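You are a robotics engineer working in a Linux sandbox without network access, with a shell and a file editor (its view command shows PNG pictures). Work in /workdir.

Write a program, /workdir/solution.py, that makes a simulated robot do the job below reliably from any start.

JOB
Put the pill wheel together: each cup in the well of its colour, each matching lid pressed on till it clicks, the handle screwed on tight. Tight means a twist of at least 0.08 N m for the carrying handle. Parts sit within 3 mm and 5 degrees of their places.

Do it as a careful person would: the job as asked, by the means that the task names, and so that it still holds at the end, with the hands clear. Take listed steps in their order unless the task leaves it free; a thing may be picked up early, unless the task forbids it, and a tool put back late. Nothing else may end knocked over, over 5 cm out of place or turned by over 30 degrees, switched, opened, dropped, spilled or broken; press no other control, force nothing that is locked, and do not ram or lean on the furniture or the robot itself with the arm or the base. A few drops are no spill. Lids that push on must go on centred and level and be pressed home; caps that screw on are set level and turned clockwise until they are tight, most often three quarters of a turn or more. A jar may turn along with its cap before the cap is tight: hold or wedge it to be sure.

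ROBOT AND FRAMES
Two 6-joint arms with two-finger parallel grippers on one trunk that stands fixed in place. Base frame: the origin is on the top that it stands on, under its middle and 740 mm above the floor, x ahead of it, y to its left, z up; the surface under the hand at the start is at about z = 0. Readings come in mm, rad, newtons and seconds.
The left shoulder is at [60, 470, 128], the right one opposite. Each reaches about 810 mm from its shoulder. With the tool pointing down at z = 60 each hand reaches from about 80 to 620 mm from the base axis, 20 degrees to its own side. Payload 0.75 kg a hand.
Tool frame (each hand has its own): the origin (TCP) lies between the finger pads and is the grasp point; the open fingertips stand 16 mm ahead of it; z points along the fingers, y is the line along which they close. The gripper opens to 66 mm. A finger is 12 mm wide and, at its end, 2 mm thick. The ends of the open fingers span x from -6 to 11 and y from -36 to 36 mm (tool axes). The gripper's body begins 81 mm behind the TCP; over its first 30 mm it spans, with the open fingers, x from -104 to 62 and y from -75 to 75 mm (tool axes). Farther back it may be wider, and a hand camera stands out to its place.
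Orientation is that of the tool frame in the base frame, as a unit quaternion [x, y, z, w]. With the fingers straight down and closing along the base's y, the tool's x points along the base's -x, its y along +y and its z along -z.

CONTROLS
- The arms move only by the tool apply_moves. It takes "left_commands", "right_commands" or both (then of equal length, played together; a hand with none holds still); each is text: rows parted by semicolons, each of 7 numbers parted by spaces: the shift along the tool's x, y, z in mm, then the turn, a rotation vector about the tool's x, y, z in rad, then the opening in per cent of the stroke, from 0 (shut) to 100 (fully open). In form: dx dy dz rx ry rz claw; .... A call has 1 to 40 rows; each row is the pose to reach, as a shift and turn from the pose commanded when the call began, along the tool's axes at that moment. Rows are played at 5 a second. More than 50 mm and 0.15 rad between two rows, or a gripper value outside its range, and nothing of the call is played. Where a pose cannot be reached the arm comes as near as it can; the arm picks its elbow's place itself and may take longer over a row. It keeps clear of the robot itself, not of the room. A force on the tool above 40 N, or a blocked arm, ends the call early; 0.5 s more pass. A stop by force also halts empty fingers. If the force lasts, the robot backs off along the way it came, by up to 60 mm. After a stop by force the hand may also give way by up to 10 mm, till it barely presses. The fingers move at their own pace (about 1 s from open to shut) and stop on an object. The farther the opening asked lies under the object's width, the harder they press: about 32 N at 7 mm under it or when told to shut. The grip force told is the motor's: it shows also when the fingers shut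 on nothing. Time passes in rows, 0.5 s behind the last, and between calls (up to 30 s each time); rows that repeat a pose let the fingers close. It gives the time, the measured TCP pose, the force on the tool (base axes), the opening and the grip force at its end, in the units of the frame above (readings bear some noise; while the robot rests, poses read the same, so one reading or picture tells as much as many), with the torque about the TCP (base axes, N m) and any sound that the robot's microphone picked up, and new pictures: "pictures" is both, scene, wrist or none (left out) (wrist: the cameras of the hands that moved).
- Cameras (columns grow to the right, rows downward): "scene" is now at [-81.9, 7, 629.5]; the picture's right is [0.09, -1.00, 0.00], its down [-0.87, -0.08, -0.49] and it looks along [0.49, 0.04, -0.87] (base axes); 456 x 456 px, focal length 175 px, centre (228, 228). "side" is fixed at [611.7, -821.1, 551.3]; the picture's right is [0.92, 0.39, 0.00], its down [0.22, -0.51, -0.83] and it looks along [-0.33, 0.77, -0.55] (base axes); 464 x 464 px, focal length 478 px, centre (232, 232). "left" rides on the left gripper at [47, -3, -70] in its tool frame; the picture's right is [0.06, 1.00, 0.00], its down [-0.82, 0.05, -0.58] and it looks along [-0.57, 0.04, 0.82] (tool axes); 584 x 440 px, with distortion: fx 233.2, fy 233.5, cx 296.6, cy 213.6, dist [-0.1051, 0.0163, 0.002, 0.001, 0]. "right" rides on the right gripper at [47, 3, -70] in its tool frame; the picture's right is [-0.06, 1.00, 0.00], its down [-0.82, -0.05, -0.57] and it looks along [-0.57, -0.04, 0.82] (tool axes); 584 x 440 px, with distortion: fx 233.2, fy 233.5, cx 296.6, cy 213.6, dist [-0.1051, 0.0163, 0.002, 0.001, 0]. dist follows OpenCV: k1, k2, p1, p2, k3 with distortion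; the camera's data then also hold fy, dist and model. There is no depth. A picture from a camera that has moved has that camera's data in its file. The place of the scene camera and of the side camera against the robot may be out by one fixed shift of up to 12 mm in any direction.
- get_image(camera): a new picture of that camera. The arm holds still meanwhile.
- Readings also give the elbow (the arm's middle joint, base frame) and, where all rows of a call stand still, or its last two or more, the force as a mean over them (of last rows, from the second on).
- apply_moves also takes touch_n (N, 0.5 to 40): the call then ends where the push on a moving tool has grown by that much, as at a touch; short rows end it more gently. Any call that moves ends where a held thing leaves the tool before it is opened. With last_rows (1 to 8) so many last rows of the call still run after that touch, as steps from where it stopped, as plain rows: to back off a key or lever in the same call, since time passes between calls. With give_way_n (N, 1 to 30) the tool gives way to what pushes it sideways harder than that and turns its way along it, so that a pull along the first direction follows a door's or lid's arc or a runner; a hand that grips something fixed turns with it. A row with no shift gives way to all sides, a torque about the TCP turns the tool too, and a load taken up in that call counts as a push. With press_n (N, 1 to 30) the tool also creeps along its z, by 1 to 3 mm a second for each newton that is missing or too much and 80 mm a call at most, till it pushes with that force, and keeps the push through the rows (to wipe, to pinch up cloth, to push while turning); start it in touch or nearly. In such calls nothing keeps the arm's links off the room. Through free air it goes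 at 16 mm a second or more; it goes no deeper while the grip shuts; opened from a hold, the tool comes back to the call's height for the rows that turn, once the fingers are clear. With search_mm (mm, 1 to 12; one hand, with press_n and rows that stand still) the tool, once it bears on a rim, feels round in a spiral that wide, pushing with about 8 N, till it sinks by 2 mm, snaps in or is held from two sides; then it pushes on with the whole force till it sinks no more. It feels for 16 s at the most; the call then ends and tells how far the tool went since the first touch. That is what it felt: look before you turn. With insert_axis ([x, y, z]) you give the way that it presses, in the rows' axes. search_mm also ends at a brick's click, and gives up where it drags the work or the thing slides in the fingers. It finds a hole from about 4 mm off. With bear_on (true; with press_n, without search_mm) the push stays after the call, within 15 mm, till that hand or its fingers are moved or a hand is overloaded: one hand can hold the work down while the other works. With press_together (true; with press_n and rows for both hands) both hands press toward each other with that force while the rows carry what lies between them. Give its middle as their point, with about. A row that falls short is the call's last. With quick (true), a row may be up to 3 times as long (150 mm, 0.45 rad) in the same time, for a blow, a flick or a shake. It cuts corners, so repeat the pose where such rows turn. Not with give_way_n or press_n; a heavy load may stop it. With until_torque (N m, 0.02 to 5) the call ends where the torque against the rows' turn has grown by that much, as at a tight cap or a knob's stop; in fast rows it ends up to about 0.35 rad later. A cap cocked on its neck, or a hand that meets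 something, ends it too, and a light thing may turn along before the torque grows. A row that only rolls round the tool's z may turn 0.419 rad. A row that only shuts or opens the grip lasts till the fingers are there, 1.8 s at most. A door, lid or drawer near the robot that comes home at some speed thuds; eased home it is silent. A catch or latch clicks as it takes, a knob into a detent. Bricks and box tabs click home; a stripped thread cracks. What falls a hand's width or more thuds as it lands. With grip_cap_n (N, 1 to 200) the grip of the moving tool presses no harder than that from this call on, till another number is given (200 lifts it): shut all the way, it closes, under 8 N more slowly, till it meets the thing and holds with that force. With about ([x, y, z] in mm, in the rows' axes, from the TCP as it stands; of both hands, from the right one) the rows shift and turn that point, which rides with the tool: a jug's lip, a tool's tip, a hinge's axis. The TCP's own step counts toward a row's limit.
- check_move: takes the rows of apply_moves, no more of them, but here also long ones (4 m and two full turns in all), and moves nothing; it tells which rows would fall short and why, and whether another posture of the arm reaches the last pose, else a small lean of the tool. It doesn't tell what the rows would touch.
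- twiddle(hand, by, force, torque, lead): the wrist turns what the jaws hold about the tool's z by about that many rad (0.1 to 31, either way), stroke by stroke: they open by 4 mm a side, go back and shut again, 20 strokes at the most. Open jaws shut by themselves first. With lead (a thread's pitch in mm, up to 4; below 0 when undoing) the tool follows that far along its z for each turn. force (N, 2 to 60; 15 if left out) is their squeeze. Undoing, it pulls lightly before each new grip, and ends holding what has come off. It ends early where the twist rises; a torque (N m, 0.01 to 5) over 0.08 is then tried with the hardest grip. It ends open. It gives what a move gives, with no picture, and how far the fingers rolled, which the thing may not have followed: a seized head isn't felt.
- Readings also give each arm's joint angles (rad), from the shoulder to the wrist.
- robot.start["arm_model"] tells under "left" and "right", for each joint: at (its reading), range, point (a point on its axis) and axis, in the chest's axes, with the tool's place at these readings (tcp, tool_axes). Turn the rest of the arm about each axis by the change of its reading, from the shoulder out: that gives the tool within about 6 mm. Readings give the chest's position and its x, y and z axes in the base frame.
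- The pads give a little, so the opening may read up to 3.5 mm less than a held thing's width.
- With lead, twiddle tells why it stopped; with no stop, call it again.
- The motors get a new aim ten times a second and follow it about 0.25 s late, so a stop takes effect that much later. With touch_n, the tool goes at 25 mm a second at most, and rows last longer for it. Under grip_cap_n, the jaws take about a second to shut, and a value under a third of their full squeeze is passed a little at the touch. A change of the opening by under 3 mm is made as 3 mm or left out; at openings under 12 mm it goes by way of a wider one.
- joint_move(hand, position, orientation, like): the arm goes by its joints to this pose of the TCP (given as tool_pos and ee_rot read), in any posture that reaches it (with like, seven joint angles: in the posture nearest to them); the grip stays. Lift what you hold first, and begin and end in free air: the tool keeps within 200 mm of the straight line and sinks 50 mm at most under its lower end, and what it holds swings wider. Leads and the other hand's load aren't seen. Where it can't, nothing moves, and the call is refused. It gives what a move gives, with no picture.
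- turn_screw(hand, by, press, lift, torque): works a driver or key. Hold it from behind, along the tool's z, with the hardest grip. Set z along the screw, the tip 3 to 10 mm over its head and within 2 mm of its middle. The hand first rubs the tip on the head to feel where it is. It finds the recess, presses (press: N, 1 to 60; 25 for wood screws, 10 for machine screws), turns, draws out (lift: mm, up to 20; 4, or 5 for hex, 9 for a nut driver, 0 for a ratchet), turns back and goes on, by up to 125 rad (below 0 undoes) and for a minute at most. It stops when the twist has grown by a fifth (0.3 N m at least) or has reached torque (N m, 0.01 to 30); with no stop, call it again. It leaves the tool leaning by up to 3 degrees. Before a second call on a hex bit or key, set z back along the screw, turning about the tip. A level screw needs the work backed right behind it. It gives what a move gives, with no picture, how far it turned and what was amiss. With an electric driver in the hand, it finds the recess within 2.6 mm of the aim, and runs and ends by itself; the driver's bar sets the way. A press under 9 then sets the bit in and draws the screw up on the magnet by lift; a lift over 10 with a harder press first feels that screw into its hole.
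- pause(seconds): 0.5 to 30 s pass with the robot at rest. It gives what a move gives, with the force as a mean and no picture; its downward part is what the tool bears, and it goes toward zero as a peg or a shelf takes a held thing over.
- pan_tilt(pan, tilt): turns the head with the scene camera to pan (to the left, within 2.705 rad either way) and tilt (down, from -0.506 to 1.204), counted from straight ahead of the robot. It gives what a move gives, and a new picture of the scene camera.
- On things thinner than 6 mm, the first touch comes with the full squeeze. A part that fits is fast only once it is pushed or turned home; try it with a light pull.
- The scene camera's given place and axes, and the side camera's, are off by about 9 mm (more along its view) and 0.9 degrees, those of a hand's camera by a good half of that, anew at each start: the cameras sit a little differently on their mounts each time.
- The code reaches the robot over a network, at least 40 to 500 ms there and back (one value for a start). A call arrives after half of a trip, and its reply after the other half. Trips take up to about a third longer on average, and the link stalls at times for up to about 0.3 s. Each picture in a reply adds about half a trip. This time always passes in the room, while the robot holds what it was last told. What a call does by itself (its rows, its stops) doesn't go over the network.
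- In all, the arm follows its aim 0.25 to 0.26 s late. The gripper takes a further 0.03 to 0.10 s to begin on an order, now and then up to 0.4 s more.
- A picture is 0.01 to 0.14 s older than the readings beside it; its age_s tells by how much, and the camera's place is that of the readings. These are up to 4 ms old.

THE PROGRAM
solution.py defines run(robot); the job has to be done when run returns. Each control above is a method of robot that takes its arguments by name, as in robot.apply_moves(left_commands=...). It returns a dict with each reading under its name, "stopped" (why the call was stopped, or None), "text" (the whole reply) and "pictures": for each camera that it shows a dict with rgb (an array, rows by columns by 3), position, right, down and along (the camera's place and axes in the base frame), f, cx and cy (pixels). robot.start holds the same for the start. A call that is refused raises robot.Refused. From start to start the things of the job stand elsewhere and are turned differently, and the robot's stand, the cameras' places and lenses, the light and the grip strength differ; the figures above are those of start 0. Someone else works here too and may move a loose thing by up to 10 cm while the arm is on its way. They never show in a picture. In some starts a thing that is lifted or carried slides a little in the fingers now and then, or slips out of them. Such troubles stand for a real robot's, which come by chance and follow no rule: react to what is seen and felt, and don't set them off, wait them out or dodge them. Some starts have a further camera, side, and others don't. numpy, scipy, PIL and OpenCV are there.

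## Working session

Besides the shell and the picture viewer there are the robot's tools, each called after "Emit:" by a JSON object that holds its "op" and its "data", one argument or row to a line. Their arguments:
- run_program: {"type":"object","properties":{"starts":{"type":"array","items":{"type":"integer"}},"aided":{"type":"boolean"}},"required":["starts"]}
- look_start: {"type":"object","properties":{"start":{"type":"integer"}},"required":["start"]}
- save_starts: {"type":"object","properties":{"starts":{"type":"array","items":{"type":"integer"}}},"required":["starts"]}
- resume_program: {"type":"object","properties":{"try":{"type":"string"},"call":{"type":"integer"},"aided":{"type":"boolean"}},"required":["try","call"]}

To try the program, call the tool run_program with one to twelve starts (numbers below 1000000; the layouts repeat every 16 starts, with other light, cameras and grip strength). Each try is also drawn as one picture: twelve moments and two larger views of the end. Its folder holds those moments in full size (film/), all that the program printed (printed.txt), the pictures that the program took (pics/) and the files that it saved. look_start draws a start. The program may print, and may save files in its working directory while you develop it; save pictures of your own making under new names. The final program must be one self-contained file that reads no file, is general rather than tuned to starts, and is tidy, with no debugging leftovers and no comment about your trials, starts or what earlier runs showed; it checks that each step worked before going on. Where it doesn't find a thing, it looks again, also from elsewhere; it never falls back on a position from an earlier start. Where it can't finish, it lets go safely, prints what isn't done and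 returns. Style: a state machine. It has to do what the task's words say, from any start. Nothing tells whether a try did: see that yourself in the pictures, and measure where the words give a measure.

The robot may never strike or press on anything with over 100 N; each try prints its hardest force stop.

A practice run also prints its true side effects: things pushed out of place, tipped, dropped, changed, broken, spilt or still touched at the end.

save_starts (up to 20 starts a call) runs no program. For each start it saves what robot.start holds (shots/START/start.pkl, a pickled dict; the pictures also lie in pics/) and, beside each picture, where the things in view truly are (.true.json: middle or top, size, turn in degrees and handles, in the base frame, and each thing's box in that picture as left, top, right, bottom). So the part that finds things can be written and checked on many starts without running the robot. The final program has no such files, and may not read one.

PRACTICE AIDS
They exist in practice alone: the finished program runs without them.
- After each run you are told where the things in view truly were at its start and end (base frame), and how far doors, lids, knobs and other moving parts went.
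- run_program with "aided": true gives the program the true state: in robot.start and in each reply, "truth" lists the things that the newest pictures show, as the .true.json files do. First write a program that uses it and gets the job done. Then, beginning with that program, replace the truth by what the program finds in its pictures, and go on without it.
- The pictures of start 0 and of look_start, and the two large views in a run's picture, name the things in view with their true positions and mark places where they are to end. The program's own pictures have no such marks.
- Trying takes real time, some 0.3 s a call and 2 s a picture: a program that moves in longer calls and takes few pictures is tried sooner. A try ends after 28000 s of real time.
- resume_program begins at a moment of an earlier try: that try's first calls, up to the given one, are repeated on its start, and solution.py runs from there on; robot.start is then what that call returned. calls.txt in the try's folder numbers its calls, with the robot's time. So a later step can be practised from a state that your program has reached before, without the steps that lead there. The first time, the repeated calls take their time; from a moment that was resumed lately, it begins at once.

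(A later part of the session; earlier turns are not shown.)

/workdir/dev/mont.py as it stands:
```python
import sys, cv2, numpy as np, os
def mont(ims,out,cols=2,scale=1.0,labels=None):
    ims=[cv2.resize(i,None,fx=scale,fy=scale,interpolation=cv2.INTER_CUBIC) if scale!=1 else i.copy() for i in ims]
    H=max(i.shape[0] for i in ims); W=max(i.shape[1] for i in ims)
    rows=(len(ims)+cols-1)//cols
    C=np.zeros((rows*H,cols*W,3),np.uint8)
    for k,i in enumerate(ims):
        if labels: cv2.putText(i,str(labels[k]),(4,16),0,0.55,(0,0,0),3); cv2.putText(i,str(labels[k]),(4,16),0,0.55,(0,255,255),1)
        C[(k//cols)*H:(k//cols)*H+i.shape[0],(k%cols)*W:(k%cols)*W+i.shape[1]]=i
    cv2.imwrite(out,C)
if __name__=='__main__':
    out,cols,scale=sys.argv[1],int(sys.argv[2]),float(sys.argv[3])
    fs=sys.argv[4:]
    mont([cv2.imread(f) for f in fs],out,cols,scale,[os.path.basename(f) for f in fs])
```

Emit:
{"op": "run_program", "data": {
  "starts": [0,1,2,3,4,5,6,7],
  "aided": true
}}

```text
start 0: the program ran to its end; ended at 57 s after 14 calls; force stops 0; side effects: none; picture: runs/014_start0/film.png
truly, at the start (base frame, mm): pill wheel middle [326.0, -21.0, 11.0], turned 100.0 degrees; pill cup middle [188.0, 183.0, 20.0], turned -118.0 degrees; pill cup middle [310.0, 187.0, 20.0], turned -37.0 degrees; pill cup middle [361.0, 253.0, 20.0], turned 29.0 degrees; pill cup middle [239.0, 414.0, 20.0], turned 25.0 degrees; pill cup middle [303.0, 379.0, 20.0], turned 116.0 degrees; pill cup middle [188.0, 265.0, 20.0], turned -61.0 degrees; pill cup middle [516.0, 275.0, 20.0], turned -74.0 degrees; pill cup lid middle [579.0, -352.0, 7.0], turned 150.0 degrees; pill cup lid middle [144.0, -125.0, 7.0], turned -174.0 degrees; pill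 cup lid middle [127.0, -333.0, 7.0], turned -3.0 degrees; pill cup lid middle [187.0, -256.0, 7.0], turned -150.0 degrees; pill cup lid middle [555.0, -250.0, 7.0], turned 178.0 degrees; pill cup lid middle [487.0, -164.0, 7.0], turned -168.0 degrees; pill cup lid middle [118.0, -194.0, 7.0], turned -10.0 degrees; carrying handle middle [366.0, -295.0, 16.0], turned -96.0 degrees
truly, at the end (base frame, mm): pill wheel middle [326.0, -21.0, 11.0], turned 100.0 degrees; pill cup middle [188.0, 183.0, 20.0], turned -118.0 degrees; pill cup middle [310.0, 187.0, 20.0], turned -37.0 degrees; pill cup middle [361.0, 253.0, 20.0], turned 29.0 degrees; pill cup middle [239.0, 414.0, 20.0], turned 25.0 degrees; pill cup middle [303.0, 379.0, 20.0], turned 116.0 degrees; pill cup middle [188.0, 265.0, 20.0], turned -61.0 degrees; pill cup middle [516.0, 275.0, 20.0], turned -74.0 degrees; pill cup lid middle [579.0, -352.0, 7.0], turned 150.0 degrees; pill cup lid middle [144.0, -125.0, 7.0], turned -174.0 degrees; pill cup lid middle [127.0, -333.0, 7.0], turned -3.0 degrees; pill cup lid middle [187.0, -256.0, 7.0], turned -150.0 degrees; pill cup lid middle [555.0, -250.0, 7.0], turned 178.0 degrees; pill cup lid middle [487.0, -164.0, 7.0], turned -168.0 degrees; pill cup lid middle [118.0, -194.0, 7.0], turned -10.0 degrees; carrying handle middle [366.0, -295.0, 16.0], turned -96.0 degrees
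[0.88, 0.86, 0.84, 0.89, 0.85, 0.86] [3.1 1.5]

start 1: the program ran to its end; ended at 58 s after 14 calls; force stops 0; side effects: none; picture: runs/014_start1/film.png
truly, at the start (base frame, mm): pill wheel middle [205.0, -24.0, 11.0], turned -5.0 degrees; pill cup middle [343.0, 274.0, 20.0], turned 101.0 degrees; pill cup middle [364.0, 115.0, 20.0], turned -15.0 degrees; pill cup middle [466.0, 297.0, 20.0], turned -69.0 degrees; pill cup middle [274.0, 184.0, 20.0], turned -169.0 degrees; pill cup middle [451.0, 142.0, 20.0], turned -35.0 degrees; pill cup middle [174.0, 296.0, 20.0], turned 42.0 degrees; pill cup middle [354.0, 367.0, 20.0], turned -63.0 degrees; pill cup lid middle [413.0, -198.0, 7.0], turned 126.0 degrees; pill cup lid middle [256.0, -341.0, 7.0], turned 173.0 degrees; pill cup lid middle [382.0, -466.0, 7.0], turned 24.0 degrees; pill cup lid middle [392.0, -307.0, 7.0], turned -62.0 degrees; pill cup lid middle [101.0, -296.0, 7.0], turned 49.0 degrees; pill cup lid middle [511.0, -315.0, 7.0], turned -177.0 degrees; pill cup lid middle [390.0, -100.0, 7.0], turned -19.0 degrees; carrying handle middle [303.0, -266.0, 16.0], turned -160.0 degrees
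truly, at the end (base frame, mm): pill wheel middle [205.0, -24.0, 11.0], turned -5.0 degrees; pill cup middle [343.0, 274.0, 20.0], turned 101.0 degrees; pill cup middle [364.0, 115.0, 20.0], turned -15.0 degrees; pill cup middle [466.0, 297.0, 20.0], turned -69.0 degrees; pill cup middle [274.0, 184.0, 20.0], turned -169.0 degrees; pill cup middle [451.0, 142.0, 20.0], turned -35.0 degrees; pill cup middle [174.0, 296.0, 20.0], turned 42.0 degrees; pill cup middle [354.0, 367.0, 20.0], turned -63.0 degrees; pill cup lid middle [413.0, -198.0, 7.0], turned 126.0 degrees; pill cup lid middle [256.0, -341.0, 7.0], turned 173.0 degrees; pill cup lid middle [382.0, -466.0, 7.0], turned 24.0 degrees; pill cup lid middle [392.0, -307.0, 7.0], turned -62.0 degrees; pill cup lid middle [101.0, -296.0, 7.0], turned 49.0 degrees; pill cup lid middle [511.0, -315.0, 7.0], turned -177.0 degrees; pill cup lid middle [390.0, -100.0, 7.0], turned -19.0 degrees; carrying handle middle [303.0, -266.0, 16.0], turned -160.0 degrees
[0.91, 0.89, 0.87, 0.9, 0.87, 0.86] [-7.4  2.6]

start 2: the program ran to its end; ended at 57 s after 14 calls; force stops 0; side effects: none; picture: runs/014_start2/film.png
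truly, at the start (base frame, mm): pill wheel middle [249.0, 101.0, 11.0], turned -94.0 degrees; pill cup middle [519.0, 203.0, 20.0], turned 167.0 degrees; pill cup middle [464.0, 263.0, 20.0], turned 79.0 degrees; pill cup middle [272.0, 404.0, 20.0], turned -155.0 degrees; pill cup middle [363.0, 306.0, 20.0], turned -38.0 degrees; pill cup middle [469.0, 129.0, 20.0], turned -120.0 degrees; pill cup middle [248.0, 480.0, 20.0], turned -80.0 degrees; pill cup middle [50.0, 128.0, 20.0], turned 19.0 degrees; pill cup lid middle [106.0, -254.0, 7.0], turned -127.0 degrees; pill cup lid middle [505.0, -225.0, 7.0], turned -34.0 degrees; pill cup lid middle [340.0, -149.0, 7.0], turned 59.0 degrees; pill cup lid middle [371.0, -229.0, 7.0], turned -68.0 degrees; pill cup lid middle [281.0, -233.0, 7.0], turned 5.0 degrees; pill cup lid middle [524.0, 14.0, 7.0], turned -8.0 degrees; pill cup lid middle [477.0, -79.0, 7.0], turned 35.0 degrees; carrying handle middle [226.0, -147.0, 16.0], turned 123.0 degrees
truly, at the end (base frame, mm): pill wheel middle [249.0, 101.0, 11.0], turned -94.0 degrees; pill cup middle [519.0, 203.0, 20.0], turned 167.0 degrees; pill cup middle [464.0, 263.0, 20.0], turned 79.0 degrees; pill cup middle [272.0, 404.0, 20.0], turned -155.0 degrees; pill cup middle [363.0, 306.0, 20.0], turned -38.0 degrees; pill cup middle [469.0, 129.0, 20.0], turned -120.0 degrees; pill cup middle [248.0, 480.0, 20.0], turned -80.0 degrees; pill cup middle [50.0, 128.0, 20.0], turned 19.0 degrees; pill cup lid middle [106.0, -254.0, 7.0], turned -127.0 degrees; pill cup lid middle [505.0, -225.0, 7.0], turned -34.0 degrees; pill cup lid middle [340.0, -149.0, 7.0], turned 59.0 degrees; pill cup lid middle [371.0, -229.0, 7.0], turned -68.0 degrees; pill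 cup lid middle [281.0, -233.0, 7.0], turned 5.0 degrees; pill cup lid middle [524.0, 14.0, 7.0], turned -8.0 degrees; pill cup lid middle [477.0, -79.0, 7.0], turned 35.0 degrees; carrying handle middle [226.0, -147.0, 16.0], turned 123.0 degrees
[0.86, 0.86, 0.86, 0.88, 0.86, 0.88] [2.9 1.9]

start 3: the program ran to its end; ended at 56 s after 14 calls; force stops 0; side effects: none; picture: runs/014_start3/film.png
truly, at the start (base frame, mm): pill wheel middle [265.0, -43.0, 11.0], turned -38.0 degrees; pill cup middle [275.0, 214.0, 20.0], turned -18.0 degrees; pill cup middle [98.0, 246.0, 20.0], turned -159.0 degrees; pill cup middle [324.0, 317.0, 20.0], turned -129.0 degrees; pill cup middle [469.0, 173.0, 20.0], turned -36.0 degrees; pill cup middle [406.0, 339.0, 20.0], turned 52.0 degrees; pill cup middle [346.0, 190.0, 20.0], turned 66.0 degrees; pill cup middle [215.0, 387.0, 20.0], turned -147.0 degrees; pill cup lid middle [306.0, -343.0, 7.0], turned 133.0 degrees; pill cup lid middle [419.0, -333.0, 7.0], turned 103.0 degrees; pill cup lid middle [179.0, -276.0, 7.0], turned -77.0 degrees; pill cup lid middle [397.0, -408.0, 7.0], turned 68.0 degrees; pill cup lid middle [478.0, -198.0, 7.0], turned 95.0 degrees; pill cup lid middle [487.0, -284.0, 7.0], turned 15.0 degrees; pill cup lid middle [270.0, -253.0, 7.0], turned 108.0 degrees; carrying handle middle [379.0, -260.0, 16.0], turned -7.0 degrees
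truly, at the end (base frame, mm): pill wheel middle [265.0, -43.0, 11.0], turned -38.0 degrees; pill cup middle [275.0, 214.0, 20.0], turned -18.0 degrees; pill cup middle [98.0, 246.0, 20.0], turned -159.0 degrees; pill cup middle [324.0, 317.0, 20.0], turned -129.0 degrees; pill cup middle [469.0, 173.0, 20.0], turned -36.0 degrees; pill cup middle [406.0, 339.0, 20.0], turned 52.0 degrees; pill cup middle [346.0, 190.0, 20.0], turned 66.0 degrees; pill cup middle [215.0, 387.0, 20.0], turned -147.0 degrees; pill cup lid middle [306.0, -343.0, 7.0], turned 133.0 degrees; pill cup lid middle [419.0, -333.0, 7.0], turned 103.0 degrees; pill cup lid middle [179.0, -276.0, 7.0], turned -77.0 degrees; pill cup lid middle [397.0, -408.0, 7.0], turned 68.0 degrees; pill cup lid middle [478.0, -198.0, 7.0], turned 95.0 degrees; pill cup lid middle [487.0, -284.0, 7.0], turned 15.0 degrees; pill cup lid middle [270.0, -253.0, 7.0], turned 108.0 degrees; carrying handle middle [379.0, -260.0, 16.0], turned -7.0 degrees
[0.86, 0.84, 0.88, 0.91, 0.88, 0.88] [0.7 0. ]

start 4: the program ran to its end; ended at 59 s after 14 calls; force stops 0; side effects: none; picture: runs/014_start4/film.png
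truly, at the start (base frame, mm): pill wheel middle [257.0, -35.0, 11.0], turned -95.0 degrees; pill cup middle [279.0, 291.0, 20.0], turned -116.0 degrees; pill cup middle [493.0, 199.0, 20.0], turned 176.0 degrees; pill cup middle [418.0, 9.0, 20.0], turned 107.0 degrees; pill cup middle [117.0, 256.0, 20.0], turned 7.0 degrees; pill cup middle [236.0, 192.0, 20.0], turned 150.0 degrees; pill cup middle [200.0, 119.0, 20.0], turned -107.0 degrees; pill cup middle [362.0, 124.0, 20.0], turned 27.0 degrees; pill cup lid middle [222.0, -233.0, 7.0], turned 154.0 degrees; pill cup lid middle [54.0, -176.0, 7.0], turned -172.0 degrees; pill cup lid middle [308.0, -259.0, 7.0], turned -68.0 degrees; pill cup lid middle [240.0, -434.0, 7.0], turned 47.0 degrees; pill cup lid middle [423.0, -93.0, 7.0], turned 167.0 degrees; pill cup lid middle [450.0, -321.0, 7.0], turned -36.0 degrees; pill cup lid middle [237.0, -346.0, 7.0], turned 170.0 degrees; carrying handle middle [430.0, -239.0, 16.0], turned 165.0 degrees
truly, at the end (base frame, mm): pill wheel middle [257.0, -35.0, 11.0], turned -95.0 degrees; pill cup middle [279.0, 291.0, 20.0], turned -116.0 degrees; pill cup middle [493.0, 199.0, 20.0], turned 176.0 degrees; pill cup middle [418.0, 9.0, 20.0], turned 107.0 degrees; pill cup middle [117.0, 256.0, 20.0], turned 7.0 degrees; pill cup middle [236.0, 192.0, 20.0], turned 150.0 degrees; pill cup middle [200.0, 119.0, 20.0], turned -107.0 degrees; pill cup middle [362.0, 124.0, 20.0], turned 27.0 degrees; pill cup lid middle [222.0, -233.0, 7.0], turned 154.0 degrees; pill cup lid middle [54.0, -176.0, 7.0], turned -172.0 degrees; pill cup lid middle [308.0, -259.0, 7.0], turned -68.0 degrees; pill cup lid middle [240.0, -434.0, 7.0], turned 47.0 degrees; pill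 cup lid middle [423.0, -93.0, 7.0], turned 167.0 degrees; pill cup lid middle [450.0, -321.0, 7.0], turned -36.0 degrees; pill cup lid middle [237.0, -346.0, 7.0], turned 170.0 degrees; carrying handle middle [430.0, -239.0, 16.0], turned 165.0 degrees
[0.88, 0.88, 0.87, 0.9, 0.83, 0.88] [ 4.2 -1.1]

start 5: the program ran to its end; ended at 61 s after 14 calls; force stops 0; side effects: none; picture: runs/014_start5/film.png
truly, at the start (base frame, mm): pill wheel middle [254.0, 91.0, 11.0], turned -91.0 degrees; pill cup middle [356.0, 549.0, 20.0], turned -135.0 degrees; pill cup middle [454.0, 271.0, 20.0], turned -118.0 degrees; pill cup middle [272.0, 392.0, 20.0], turned 116.0 degrees; pill cup middle [386.0, 277.0, 20.0], turned -62.0 degrees; pill cup middle [219.0, 273.0, 20.0], turned 76.0 degrees; pill cup middle [218.0, 565.0, 20.0], turned 0.0 degrees; pill cup middle [393.0, 374.0, 20.0], turned 65.0 degrees; pill cup lid middle [192.0, -115.0, 7.0], turned -176.0 degrees; pill cup lid middle [344.0, -228.0, 7.0], turned 45.0 degrees; pill cup lid middle [168.0, -210.0, 7.0], turned 93.0 degrees; pill cup lid middle [319.0, -113.0, 7.0], turned 21.0 degrees; pill cup lid middle [266.0, -313.0, 7.0], turned 1.0 degrees; pill cup lid middle [388.0, -73.0, 7.0], turned -96.0 degrees; pill cup lid middle [489.0, -136.0, 7.0], turned 127.0 degrees; carrying handle middle [68.0, -234.0, 16.0], turned -66.0 degrees
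truly, at the end (base frame, mm): pill wheel middle [254.0, 91.0, 11.0], turned -91.0 degrees; pill cup middle [356.0, 549.0, 20.0], turned -135.0 degrees; pill cup middle [454.0, 271.0, 20.0], turned -118.0 degrees; pill cup middle [272.0, 392.0, 20.0], turned 116.0 degrees; pill cup middle [386.0, 277.0, 20.0], turned -62.0 degrees; pill cup middle [219.0, 273.0, 20.0], turned 76.0 degrees; pill cup middle [218.0, 565.0, 20.0], turned 0.0 degrees; pill cup middle [393.0, 374.0, 20.0], turned 65.0 degrees; pill cup lid middle [192.0, -115.0, 7.0], turned -176.0 degrees; pill cup lid middle [344.0, -228.0, 7.0], turned 45.0 degrees; pill cup lid middle [168.0, -210.0, 7.0], turned 93.0 degrees; pill cup lid middle [319.0, -113.0, 7.0], turned 21.0 degrees; pill cup lid middle [266.0, -313.0, 7.0], turned 1.0 degrees; pill cup lid middle [388.0, -73.0, 7.0], turned -96.0 degrees; pill cup lid middle [489.0, -136.0, 7.0], turned 127.0 degrees; carrying handle middle [68.0, -234.0, 16.0], turned -66.0 degrees
[0.86, 0.86, 0.87, 0.9, 0.86, 0.85] [0.5 2.6]

start 6: the program ran to its end; ended at 59 s after 14 calls; force stops 0; side effects: none; picture: runs/014_start6/film.png
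truly, at the start (base frame, mm): pill wheel middle [266.0, 94.0, 11.0], turned 174.0 degrees; pill cup middle [426.0, 146.0, 20.0], turned 108.0 degrees; pill cup middle [198.0, 552.0, 20.0], turned -21.0 degrees; pill cup middle [351.0, 314.0, 20.0], turned 161.0 degrees; pill cup middle [104.0, 232.0, 20.0], turned -25.0 degrees; pill cup middle [545.0, 350.0, 20.0], turned -88.0 degrees; pill cup middle [423.0, 249.0, 20.0], turned 44.0 degrees; pill cup middle [174.0, 372.0, 20.0], turned -134.0 degrees; pill cup lid middle [249.0, -205.0, 7.0], turned 31.0 degrees; pill cup lid middle [132.0, -233.0, 7.0], turned 112.0 degrees; pill cup lid middle [339.0, -276.0, 7.0], turned 61.0 degrees; pill cup lid middle [456.0, -42.0, 7.0], turned 12.0 degrees; pill cup lid middle [370.0, -142.0, 7.0], turned -76.0 degrees; pill cup lid middle [460.0, 45.0, 7.0], turned 147.0 degrees; pill cup lid middle [239.0, -132.0, 7.0], turned -37.0 degrees; carrying handle middle [456.0, -173.0, 16.0], turned 94.0 degrees
truly, at the end (base frame, mm): pill wheel middle [266.0, 94.0, 11.0], turned 174.0 degrees; pill cup middle [426.0, 146.0, 20.0], turned 108.0 degrees; pill cup middle [198.0, 552.0, 20.0], turned -21.0 degrees; pill cup middle [351.0, 314.0, 20.0], turned 161.0 degrees; pill cup middle [104.0, 232.0, 20.0], turned -25.0 degrees; pill cup middle [545.0, 350.0, 20.0], turned -88.0 degrees; pill cup middle [423.0, 249.0, 20.0], turned 44.0 degrees; pill cup middle [174.0, 372.0, 20.0], turned -134.0 degrees; pill cup lid middle [249.0, -205.0, 7.0], turned 31.0 degrees; pill cup lid middle [132.0, -233.0, 7.0], turned 112.0 degrees; pill cup lid middle [339.0, -276.0, 7.0], turned 61.0 degrees; pill cup lid middle [456.0, -42.0, 7.0], turned 12.0 degrees; pill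 cup lid middle [370.0, -142.0, 7.0], turned -76.0 degrees; pill cup lid middle [460.0, 45.0, 7.0], turned 147.0 degrees; pill cup lid middle [239.0, -132.0, 7.0], turned -37.0 degrees; carrying handle middle [456.0, -173.0, 16.0], turned 94.0 degrees
[0.88, 0.84, 0.84, 0.85, 0.9, 0.88] [ 2.1 -1.8]

start 7: the program ran to its end; ended at 58 s after 14 calls; force stops 0; side effects: none; picture: runs/014_start7/film.png
truly, at the start (base frame, mm): pill wheel middle [238.0, 64.0, 11.0], turned -101.0 degrees; pill cup middle [73.0, 275.0, 20.0], turned 169.0 degrees; pill cup middle [318.0, 243.0, 20.0], turned 134.0 degrees; pill cup middle [327.0, 350.0, 20.0], turned 128.0 degrees; pill cup middle [195.0, 231.0, 20.0], turned 27.0 degrees; pill cup middle [458.0, 107.0, 20.0], turned 1.0 degrees; pill cup middle [486.0, 255.0, 20.0], turned -115.0 degrees; pill cup middle [316.0, 418.0, 20.0], turned -1.0 degrees; pill cup lid middle [579.0, -304.0, 7.0], turned 159.0 degrees; pill cup lid middle [398.0, -307.0, 7.0], turned -3.0 degrees; pill cup lid middle [428.0, -3.0, 7.0], turned 139.0 degrees; pill cup lid middle [192.0, -129.0, 7.0], turned 57.0 degrees; pill cup lid middle [274.0, -114.0, 7.0], turned -119.0 degrees; pill cup lid middle [422.0, -139.0, 7.0], turned 109.0 degrees; pill cup lid middle [83.0, -261.0, 7.0], turned -89.0 degrees; carrying handle middle [487.0, -247.0, 16.0], turned -131.0 degrees
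truly, at the end (base frame, mm): pill wheel middle [238.0, 64.0, 11.0], turned -101.0 degrees; pill cup middle [73.0, 275.0, 20.0], turned 169.0 degrees; pill cup middle [318.0, 243.0, 20.0], turned 134.0 degrees; pill cup middle [327.0, 350.0, 20.0], turned 128.0 degrees; pill cup middle [195.0, 231.0, 20.0], turned 27.0 degrees; pill cup middle [458.0, 107.0, 20.0], turned 1.0 degrees; pill cup middle [486.0, 255.0, 20.0], turned -115.0 degrees; pill cup middle [316.0, 418.0, 20.0], turned -1.0 degrees; pill cup lid middle [579.0, -304.0, 7.0], turned 159.0 degrees; pill cup lid middle [398.0, -307.0, 7.0], turned -3.0 degrees; pill cup lid middle [428.0, -3.0, 7.0], turned 139.0 degrees; pill cup lid middle [192.0, -129.0, 7.0], turned 57.0 degrees; pill cup lid middle [274.0, -114.0, 7.0], turned -119.0 degrees; pill cup lid middle [422.0, -139.0, 7.0], turned 109.0 degrees; pill cup lid middle [83.0, -261.0, 7.0], turned -89.0 degrees; carrying handle middle [487.0, -247.0, 16.0], turned -131.0 degrees
[0.84, 0.85, 0.85, 0.91, 0.83, 0.88] [ 7.5 -1.6]
```

Emit:
{"op": "run_program", "data": {
  "starts": [8,9,10,11,12,13,14,15],
  "aided": true
}}

```text
start 8: the program ran to its end; ended at 63 s after 14 calls; force stops 0; side effects: none; picture: runs/015_start8/film.png
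truly, at the start (base frame, mm): pill wheel middle [410.0, 39.0, 11.0], turned -178.0 degrees; pill cup middle [508.0, 350.0, 20.0], turned -62.0 degrees; pill cup middle [217.0, -85.0, 20.0], turned 98.0 degrees; pill cup middle [248.0, 287.0, 20.0], turned -63.0 degrees; pill cup middle [241.0, 395.0, 20.0], turned -164.0 degrees; pill cup middle [141.0, 184.0, 20.0], turned -177.0 degrees; pill cup middle [417.0, 318.0, 20.0], turned 49.0 degrees; pill cup middle [335.0, 405.0, 20.0], turned -28.0 degrees; pill cup lid middle [446.0, -382.0, 7.0], turned 49.0 degrees; pill cup lid middle [335.0, -274.0, 7.0], turned 41.0 degrees; pill cup lid middle [464.0, -314.0, 7.0], turned -180.0 degrees; pill cup lid middle [121.0, -333.0, 7.0], turned -58.0 degrees; pill cup lid middle [315.0, -387.0, 7.0], turned -160.0 degrees; pill cup lid middle [507.0, -144.0, 7.0], turned 76.0 degrees; pill cup lid middle [257.0, -10.0, 7.0], turned -101.0 degrees; carrying handle middle [82.0, -109.0, 16.0], turned 131.0 degrees
truly, at the end (base frame, mm): pill wheel middle [410.0, 39.0, 11.0], turned -178.0 degrees; pill cup middle [508.0, 350.0, 20.0], turned -62.0 degrees; pill cup middle [217.0, -85.0, 20.0], turned 98.0 degrees; pill cup middle [248.0, 287.0, 20.0], turned -63.0 degrees; pill cup middle [241.0, 395.0, 20.0], turned -164.0 degrees; pill cup middle [141.0, 184.0, 20.0], turned -177.0 degrees; pill cup middle [417.0, 318.0, 20.0], turned 49.0 degrees; pill cup middle [335.0, 405.0, 20.0], turned -28.0 degrees; pill cup lid middle [446.0, -382.0, 7.0], turned 49.0 degrees; pill cup lid middle [335.0, -274.0, 7.0], turned 41.0 degrees; pill cup lid middle [464.0, -314.0, 7.0], turned -180.0 degrees; pill cup lid middle [121.0, -333.0, 7.0], turned -58.0 degrees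; pill cup lid middle [315.0, -387.0, 7.0], turned -160.0 degrees; pill cup lid middle [507.0, -144.0, 7.0], turned 76.0 degrees; pill cup lid middle [257.0, -10.0, 7.0], turned -101.0 degrees; carrying handle middle [82.0, -109.0, 16.0], turned 131.0 degrees
[0.92, 0.84, 0.84, 0.88, 0.89, 0.88] [-1.3 -2.1]

start 9: the program ran to its end; ended at 61 s after 14 calls; force stops 0; side effects: none; picture: runs/015_start9/film.png
truly, at the start (base frame, mm): pill wheel middle [262.0, -33.0, 11.0], turned -89.0 degrees; pill cup middle [117.0, 125.0, 20.0], turned -68.0 degrees; pill cup middle [410.0, -90.0, 20.0], turned 145.0 degrees; pill cup middle [30.0, 160.0, 20.0], turned 142.0 degrees; pill cup middle [431.0, 218.0, 20.0], turned 15.0 degrees; pill cup middle [261.0, 184.0, 20.0], turned 140.0 degrees; pill cup middle [414.0, 28.0, 20.0], turned -154.0 degrees; pill cup middle [226.0, 404.0, 20.0], turned 157.0 degrees; pill cup lid middle [446.0, -290.0, 7.0], turned 152.0 degrees; pill cup lid middle [452.0, -401.0, 7.0], turned -53.0 degrees; pill cup lid middle [261.0, -433.0, 7.0], turned 59.0 degrees; pill cup lid middle [142.0, -288.0, 7.0], turned -141.0 degrees; pill cup lid middle [247.0, -339.0, 7.0], turned 72.0 degrees; pill cup lid middle [414.0, -168.0, 7.0], turned -99.0 degrees; pill cup lid middle [85.0, -184.0, 7.0], turned -74.0 degrees; carrying handle middle [227.0, -222.0, 16.0], turned -176.0 degrees
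truly, at the end (base frame, mm): pill wheel middle [262.0, -33.0, 11.0], turned -89.0 degrees; pill cup middle [117.0, 125.0, 20.0], turned -68.0 degrees; pill cup middle [410.0, -90.0, 20.0], turned 145.0 degrees; pill cup middle [30.0, 160.0, 20.0], turned 142.0 degrees; pill cup middle [431.0, 218.0, 20.0], turned 15.0 degrees; pill cup middle [261.0, 184.0, 20.0], turned 140.0 degrees; pill cup middle [414.0, 28.0, 20.0], turned -154.0 degrees; pill cup middle [226.0, 404.0, 20.0], turned 157.0 degrees; pill cup lid middle [446.0, -290.0, 7.0], turned 152.0 degrees; pill cup lid middle [452.0, -401.0, 7.0], turned -53.0 degrees; pill cup lid middle [261.0, -433.0, 7.0], turned 59.0 degrees; pill cup lid middle [142.0, -288.0, 7.0], turned -141.0 degrees; pill cup lid middle [247.0, -339.0, 7.0], turned 72.0 degrees; pill cup lid middle [414.0, -168.0, 7.0], turned -99.0 degrees; pill cup lid middle [85.0, -184.0, 7.0], turned -74.0 degrees; carrying handle middle [227.0, -222.0, 16.0], turned -176.0 degrees
[0.89, 0.86, 0.88, 0.9, 0.85, 0.85] [6.4 3.6]

start 10: the program ran to its end; ended at 56 s after 14 calls; force stops 0; side effects: none; picture: runs/015_start10/film.png
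truly, at the start (base frame, mm): pill wheel middle [249.0, -30.0, 11.0], turned -97.0 degrees; pill cup middle [154.0, 138.0, 20.0], turned -42.0 degrees; pill cup middle [432.0, -95.0, 20.0], turned -179.0 degrees; pill cup middle [298.0, 194.0, 20.0], turned 151.0 degrees; pill cup middle [340.0, 306.0, 20.0], turned 128.0 degrees; pill cup middle [153.0, 332.0, 20.0], turned 117.0 degrees; pill cup middle [90.0, 15.0, 20.0], turned 139.0 degrees; pill cup middle [419.0, 107.0, 20.0], turned -158.0 degrees; pill cup lid middle [209.0, -310.0, 7.0], turned -56.0 degrees; pill cup lid middle [420.0, -385.0, 7.0], turned 94.0 degrees; pill cup lid middle [309.0, -484.0, 7.0], turned -90.0 degrees; pill cup lid middle [247.0, -218.0, 7.0], turned 22.0 degrees; pill cup lid middle [436.0, -190.0, 7.0], turned -32.0 degrees; pill cup lid middle [446.0, 30.0, 7.0], turned 135.0 degrees; pill cup lid middle [207.0, -428.0, 7.0], turned -155.0 degrees; carrying handle middle [365.0, -291.0, 16.0], turned -128.0 degrees
truly, at the end (base frame, mm): pill wheel middle [249.0, -30.0, 11.0], turned -97.0 degrees; pill cup middle [154.0, 138.0, 20.0], turned -42.0 degrees; pill cup middle [432.0, -95.0, 20.0], turned -179.0 degrees; pill cup middle [298.0, 194.0, 20.0], turned 151.0 degrees; pill cup middle [340.0, 306.0, 20.0], turned 128.0 degrees; pill cup middle [153.0, 332.0, 20.0], turned 117.0 degrees; pill cup middle [90.0, 15.0, 20.0], turned 139.0 degrees; pill cup middle [419.0, 107.0, 20.0], turned -158.0 degrees; pill cup lid middle [209.0, -310.0, 7.0], turned -56.0 degrees; pill cup lid middle [420.0, -385.0, 7.0], turned 94.0 degrees; pill cup lid middle [309.0, -484.0, 7.0], turned -90.0 degrees; pill cup lid middle [247.0, -218.0, 7.0], turned 22.0 degrees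; pill cup lid middle [436.0, -190.0, 7.0], turned -32.0 degrees; pill cup lid middle [446.0, 30.0, 7.0], turned 135.0 degrees; pill cup lid middle [207.0, -428.0, 7.0], turned -155.0 degrees; carrying handle middle [365.0, -291.0, 16.0], turned -128.0 degrees
[0.86, 0.85, 0.85, 0.9, 0.83, 0.87] [-0.7 -2.1]

start 11: the program ran to its end; ended at 58 s after 14 calls; force stops 0; side effects: none; picture: runs/015_start11/film.png
truly, at the start (base frame, mm): pill wheel middle [228.0, -22.0, 11.0], turned -96.0 degrees; pill cup middle [440.0, 26.0, 20.0], turned -58.0 degrees; pill cup middle [300.0, 326.0, 20.0], turned 76.0 degrees; pill cup middle [65.0, 282.0, 20.0], turned -124.0 degrees; pill cup middle [171.0, 160.0, 20.0], turned -78.0 degrees; pill cup middle [238.0, 391.0, 20.0], turned -58.0 degrees; pill cup middle [497.0, 114.0, 20.0], turned -70.0 degrees; pill cup middle [336.0, 224.0, 20.0], turned -26.0 degrees; pill cup lid middle [510.0, -287.0, 7.0], turned -180.0 degrees; pill cup lid middle [331.0, -259.0, 7.0], turned 3.0 degrees; pill cup lid middle [272.0, -413.0, 7.0], turned -2.0 degrees; pill cup lid middle [209.0, -209.0, 7.0], turned 6.0 degrees; pill cup lid middle [152.0, -312.0, 7.0], turned 147.0 degrees; pill cup lid middle [564.0, -372.0, 7.0], turned -38.0 degrees; pill cup lid middle [358.0, -359.0, 7.0], turned 13.0 degrees; carrying handle middle [446.0, -106.0, 16.0], turned -27.0 degrees
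truly, at the end (base frame, mm): pill wheel middle [228.0, -22.0, 11.0], turned -96.0 degrees; pill cup middle [440.0, 26.0, 20.0], turned -58.0 degrees; pill cup middle [300.0, 326.0, 20.0], turned 76.0 degrees; pill cup middle [65.0, 282.0, 20.0], turned -124.0 degrees; pill cup middle [171.0, 160.0, 20.0], turned -78.0 degrees; pill cup middle [238.0, 391.0, 20.0], turned -58.0 degrees; pill cup middle [497.0, 114.0, 20.0], turned -70.0 degrees; pill cup middle [336.0, 224.0, 20.0], turned -26.0 degrees; pill cup lid middle [510.0, -287.0, 7.0], turned -180.0 degrees; pill cup lid middle [331.0, -259.0, 7.0], turned 3.0 degrees; pill cup lid middle [272.0, -413.0, 7.0], turned -2.0 degrees; pill cup lid middle [209.0, -209.0, 7.0], turned 6.0 degrees; pill cup lid middle [152.0, -312.0, 7.0], turned 147.0 degrees; pill cup lid middle [564.0, -372.0, 7.0], turned -38.0 degrees; pill cup lid middle [358.0, -359.0, 7.0], turned 13.0 degrees; carrying handle middle [446.0, -106.0, 16.0], turned -27.0 degrees
[0.9, 0.85, 0.87, 0.91, 0.83, 0.86] [-6.9  1.8]

start 12: the program ran to its end; ended at 58 s after 14 calls; force stops 0; side effects: none; picture: runs/015_start12/film.png
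truly, at the start (base frame, mm): pill wheel middle [310.0, 7.0, 11.0], turned -92.0 degrees; pill cup middle [464.0, -137.0, 20.0], turned -111.0 degrees; pill cup middle [308.0, 443.0, 20.0], turned 24.0 degrees; pill cup middle [176.0, 323.0, 20.0], turned -174.0 degrees; pill cup middle [360.0, 218.0, 20.0], turned -70.0 degrees; pill cup middle [487.0, 256.0, 20.0], turned 91.0 degrees; pill cup middle [44.0, 166.0, 20.0], turned 88.0 degrees; pill cup middle [423.0, 160.0, 20.0], turned 164.0 degrees; pill cup lid middle [39.0, -244.0, 7.0], turned -85.0 degrees; pill cup lid middle [129.0, -255.0, 7.0], turned -90.0 degrees; pill cup lid middle [488.0, 51.0, 7.0], turned -34.0 degrees; pill cup lid middle [419.0, -402.0, 7.0], turned -154.0 degrees; pill cup lid middle [258.0, -262.0, 7.0], turned -105.0 degrees; pill cup lid middle [382.0, -315.0, 7.0], turned -113.0 degrees; pill cup lid middle [206.0, -160.0, 7.0], turned -169.0 degrees; carrying handle middle [353.0, -176.0, 16.0], turned 114.0 degrees
truly, at the end (base frame, mm): pill wheel middle [310.0, 7.0, 11.0], turned -92.0 degrees; pill cup middle [464.0, -137.0, 20.0], turned -111.0 degrees; pill cup middle [308.0, 443.0, 20.0], turned 24.0 degrees; pill cup middle [176.0, 323.0, 20.0], turned -174.0 degrees; pill cup middle [360.0, 218.0, 20.0], turned -70.0 degrees; pill cup middle [487.0, 256.0, 20.0], turned 91.0 degrees; pill cup middle [44.0, 166.0, 20.0], turned 88.0 degrees; pill cup middle [423.0, 160.0, 20.0], turned 164.0 degrees; pill cup lid middle [39.0, -244.0, 7.0], turned -85.0 degrees; pill cup lid middle [129.0, -255.0, 7.0], turned -90.0 degrees; pill cup lid middle [488.0, 51.0, 7.0], turned -34.0 degrees; pill cup lid middle [419.0, -402.0, 7.0], turned -154.0 degrees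; pill cup lid middle [258.0, -262.0, 7.0], turned -105.0 degrees; pill cup lid middle [382.0, -315.0, 7.0], turned -113.0 degrees; pill cup lid middle [206.0, -160.0, 7.0], turned -169.0 degrees; carrying handle middle [353.0, -176.0, 16.0], turned 114.0 degrees
[0.64, 0.85, 0.84, 0.89, 0.83, 0.85] [ 1.  -1.4]

start 13: the program ran to its end; ended at 56 s after 14 calls; force stops 0; side effects: none; picture: runs/015_start13/film.png
truly, at the start (base frame, mm): pill wheel middle [289.0, -109.0, 11.0], turned -89.0 degrees; pill cup middle [126.0, 31.0, 20.0], turned -170.0 degrees; pill cup middle [322.0, 76.0, 20.0], turned -119.0 degrees; pill cup middle [306.0, 349.0, 20.0], turned 19.0 degrees; pill cup middle [320.0, 232.0, 20.0], turned 10.0 degrees; pill cup middle [451.0, 14.0, 20.0], turned 13.0 degrees; pill cup middle [215.0, 278.0, 20.0], turned -177.0 degrees; pill cup middle [253.0, 75.0, 20.0], turned -161.0 degrees; pill cup lid middle [186.0, -276.0, 7.0], turned -75.0 degrees; pill cup lid middle [463.0, -285.0, 7.0], turned -156.0 degrees; pill cup lid middle [173.0, -389.0, 7.0], turned -41.0 degrees; pill cup lid middle [496.0, -486.0, 7.0], turned 117.0 degrees; pill cup lid middle [534.0, -410.0, 7.0], turned 148.0 degrees; pill cup lid middle [376.0, -416.0, 7.0], turned -65.0 degrees; pill cup lid middle [322.0, -260.0, 7.0], turned 15.0 degrees; carrying handle middle [473.0, -132.0, 16.0], turned 118.0 degrees
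truly, at the end (base frame, mm): pill wheel middle [289.0, -109.0, 11.0], turned -89.0 degrees; pill cup middle [126.0, 31.0, 20.0], turned -170.0 degrees; pill cup middle [322.0, 76.0, 20.0], turned -119.0 degrees; pill cup middle [306.0, 349.0, 20.0], turned 19.0 degrees; pill cup middle [320.0, 232.0, 20.0], turned 10.0 degrees; pill cup middle [451.0, 14.0, 20.0], turned 13.0 degrees; pill cup middle [215.0, 278.0, 20.0], turned -177.0 degrees; pill cup middle [253.0, 75.0, 20.0], turned -161.0 degrees; pill cup lid middle [186.0, -276.0, 7.0], turned -75.0 degrees; pill cup lid middle [463.0, -285.0, 7.0], turned -156.0 degrees; pill cup lid middle [173.0, -389.0, 7.0], turned -41.0 degrees; pill cup lid middle [496.0, -486.0, 7.0], turned 117.0 degrees; pill cup lid middle [534.0, -410.0, 7.0], turned 148.0 degrees; pill cup lid middle [376.0, -416.0, 7.0], turned -65.0 degrees; pill cup lid middle [322.0, -260.0, 7.0], turned 15.0 degrees; carrying handle middle [473.0, -132.0, 16.0], turned 118.0 degrees
[0.91, 0.9, 0.91, 0.89, 0.83, 0.85] [ 4.2 -0.8]

start 14: the program ran to its end; ended at 56 s after 14 calls; force stops 0; side effects: none; picture: runs/015_start14/film.png
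truly, at the start (base frame, mm): pill wheel middle [320.0, 0.0, 11.0], turned -90.0 degrees; pill cup middle [368.0, 168.0, 20.0], turned 148.0 degrees; pill cup middle [430.0, 156.0, 20.0], turned 12.0 degrees; pill cup middle [261.0, 146.0, 20.0], turned 31.0 degrees; pill cup middle [432.0, 312.0, 20.0], turned -114.0 degrees; pill cup middle [111.0, 125.0, 20.0], turned -154.0 degrees; pill cup middle [517.0, 76.0, 20.0], turned 55.0 degrees; pill cup middle [250.0, 295.0, 20.0], turned -35.0 degrees; pill cup lid middle [275.0, -355.0, 7.0], turned 12.0 degrees; pill cup lid middle [295.0, -194.0, 7.0], turned -149.0 degrees; pill cup lid middle [515.0, -213.0, 7.0], turned 132.0 degrees; pill cup lid middle [63.0, -102.0, 7.0], turned -112.0 degrees; pill cup lid middle [211.0, -472.0, 7.0], turned 134.0 degrees; pill cup lid middle [459.0, -318.0, 7.0], turned 143.0 degrees; pill cup lid middle [194.0, -234.0, 7.0], turned 80.0 degrees; carrying handle middle [403.0, -207.0, 16.0], turned -151.0 degrees
truly, at the end (base frame, mm): pill wheel middle [320.0, 0.0, 11.0], turned -90.0 degrees; pill cup middle [368.0, 168.0, 20.0], turned 148.0 degrees; pill cup middle [430.0, 156.0, 20.0], turned 12.0 degrees; pill cup middle [261.0, 146.0, 20.0], turned 31.0 degrees; pill cup middle [432.0, 312.0, 20.0], turned -114.0 degrees; pill cup middle [111.0, 125.0, 20.0], turned -154.0 degrees; pill cup middle [517.0, 76.0, 20.0], turned 55.0 degrees; pill cup middle [250.0, 295.0, 20.0], turned -35.0 degrees; pill cup lid middle [275.0, -355.0, 7.0], turned 12.0 degrees; pill cup lid middle [295.0, -194.0, 7.0], turned -149.0 degrees; pill cup lid middle [515.0, -213.0, 7.0], turned 132.0 degrees; pill cup lid middle [63.0, -102.0, 7.0], turned -112.0 degrees;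 pill cup lid middle [211.0, -472.0, 7.0], turned 134.0 degrees; pill cup lid middle [459.0, -318.0, 7.0], turned 143.0 degrees; pill cup lid middle [194.0, -234.0, 7.0], turned 80.0 degrees; carrying handle middle [403.0, -207.0, 16.0], turned -151.0 degrees
[0.86, 0.85, 0.88, 0.91, 0.84, 0.84] [ 5.  -1.3]

start 15: the program ran to its end; ended at 59 s after 13 calls; force stops 0; side effects: none; picture: runs/015_start15/film.png
truly, at the start (base frame, mm): pill wheel middle [270.0, 0.0, 11.0], turned -90.0 degrees; pill cup middle [102.0, 70.0, 20.0], turned -21.0 degrees; pill cup middle [430.0, 188.0, 20.0], turned -71.0 degrees; pill cup middle [113.0, 343.0, 20.0], turned -119.0 degrees; pill cup middle [193.0, 372.0, 20.0], turned -132.0 degrees; pill cup middle [231.0, 164.0, 20.0], turned -92.0 degrees; pill cup middle [421.0, 32.0, 20.0], turned -58.0 degrees; pill cup middle [363.0, 337.0, 20.0], turned -167.0 degrees; pill cup lid middle [358.0, -444.0, 7.0], turned 54.0 degrees; pill cup lid middle [59.0, -134.0, 7.0], turned 56.0 degrees; pill cup lid middle [241.0, -263.0, 7.0], turned -117.0 degrees; pill cup lid middle [318.0, -335.0, 7.0], turned 5.0 degrees; pill cup lid middle [98.0, -208.0, 7.0], turned -66.0 degrees; pill cup lid middle [366.0, -211.0, 7.0], turned -20.0 degrees; pill cup lid middle [435.0, -111.0, 7.0], turned 54.0 degrees; carrying handle middle [213.0, -440.0, 16.0], turned 29.0 degrees
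truly, at the end (base frame, mm): pill wheel middle [270.0, 0.0, 11.0], turned -90.0 degrees; pill cup middle [102.0, 70.0, 20.0], turned -21.0 degrees; pill cup middle [430.0, 188.0, 20.0], turned -71.0 degrees; pill cup middle [113.0, 343.0, 20.0], turned -119.0 degrees; pill cup middle [193.0, 372.0, 20.0], turned -132.0 degrees; pill cup middle [231.0, 164.0, 20.0], turned -92.0 degrees; pill cup middle [421.0, 32.0, 20.0], turned -58.0 degrees; pill cup middle [363.0, 337.0, 20.0], turned -167.0 degrees; pill cup lid middle [358.0, -444.0, 7.0], turned 54.0 degrees; pill cup lid middle [59.0, -134.0, 7.0], turned 56.0 degrees; pill cup lid middle [241.0, -263.0, 7.0], turned -117.0 degrees; pill cup lid middle [318.0, -335.0, 7.0], turned 5.0 degrees; pill cup lid middle [98.0, -208.0, 7.0], turned -66.0 degrees; pill cup lid middle [366.0, -211.0, 7.0], turned -20.0 degrees; pill cup lid middle [435.0, -111.0, 7.0], turned 54.0 degrees; carrying handle middle [213.0, -440.0, 16.0], turned 29.0 degrees
[0.91, 0.86, 0.89, 0.9, 0.85, 0.87] [0.  1.9]
Traceback (most recent call last):
  File "solution.py", line 780, in run
    _run(logged)
    ~~~~^^^^^^^^
  File "solution.py", line 753, in run
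    a.reach(pose(c+UP*55)@hand_attitude(out(a,c)+1,0.1)@pose([-15,0,0]),look=True)
    ~~~~~~~^^^^^^^^^^^^^^^^^^^^^^^^^^^^^^^^^^^^^^^^^^^^^^^^^^^^^^^^^^^^^^^^^^^^^^^
  File "solution.py", line 619, in reach
    self.go(self.solve(tool), **options)
    ~~~~~~~^^^^^^^^^^^^^^^^^^^^^^^^^^^^^
  File "solution.py", line 612, in go
    raise Interrupted(stopped)
<run_path>.Interrupted: out of reach
```

```bash
cd /workdir && ls runs/014_start0/pics | grep png; python3 dev/mont.py dev/a.png 4 1.0 $(for s in 0 1 2 3 4 5 6 7; do ls runs/014_start$s/pics/00[1-9]_scene.png; done)
```

```text
000_left.png
000_right.png
000_scene.png
000_side.png
003_scene.png
004_left.png
005_left.png
007_left.png
011_right.png
012_right.png
014_right.png
016_right.png
017_right.png
019_right.png
```

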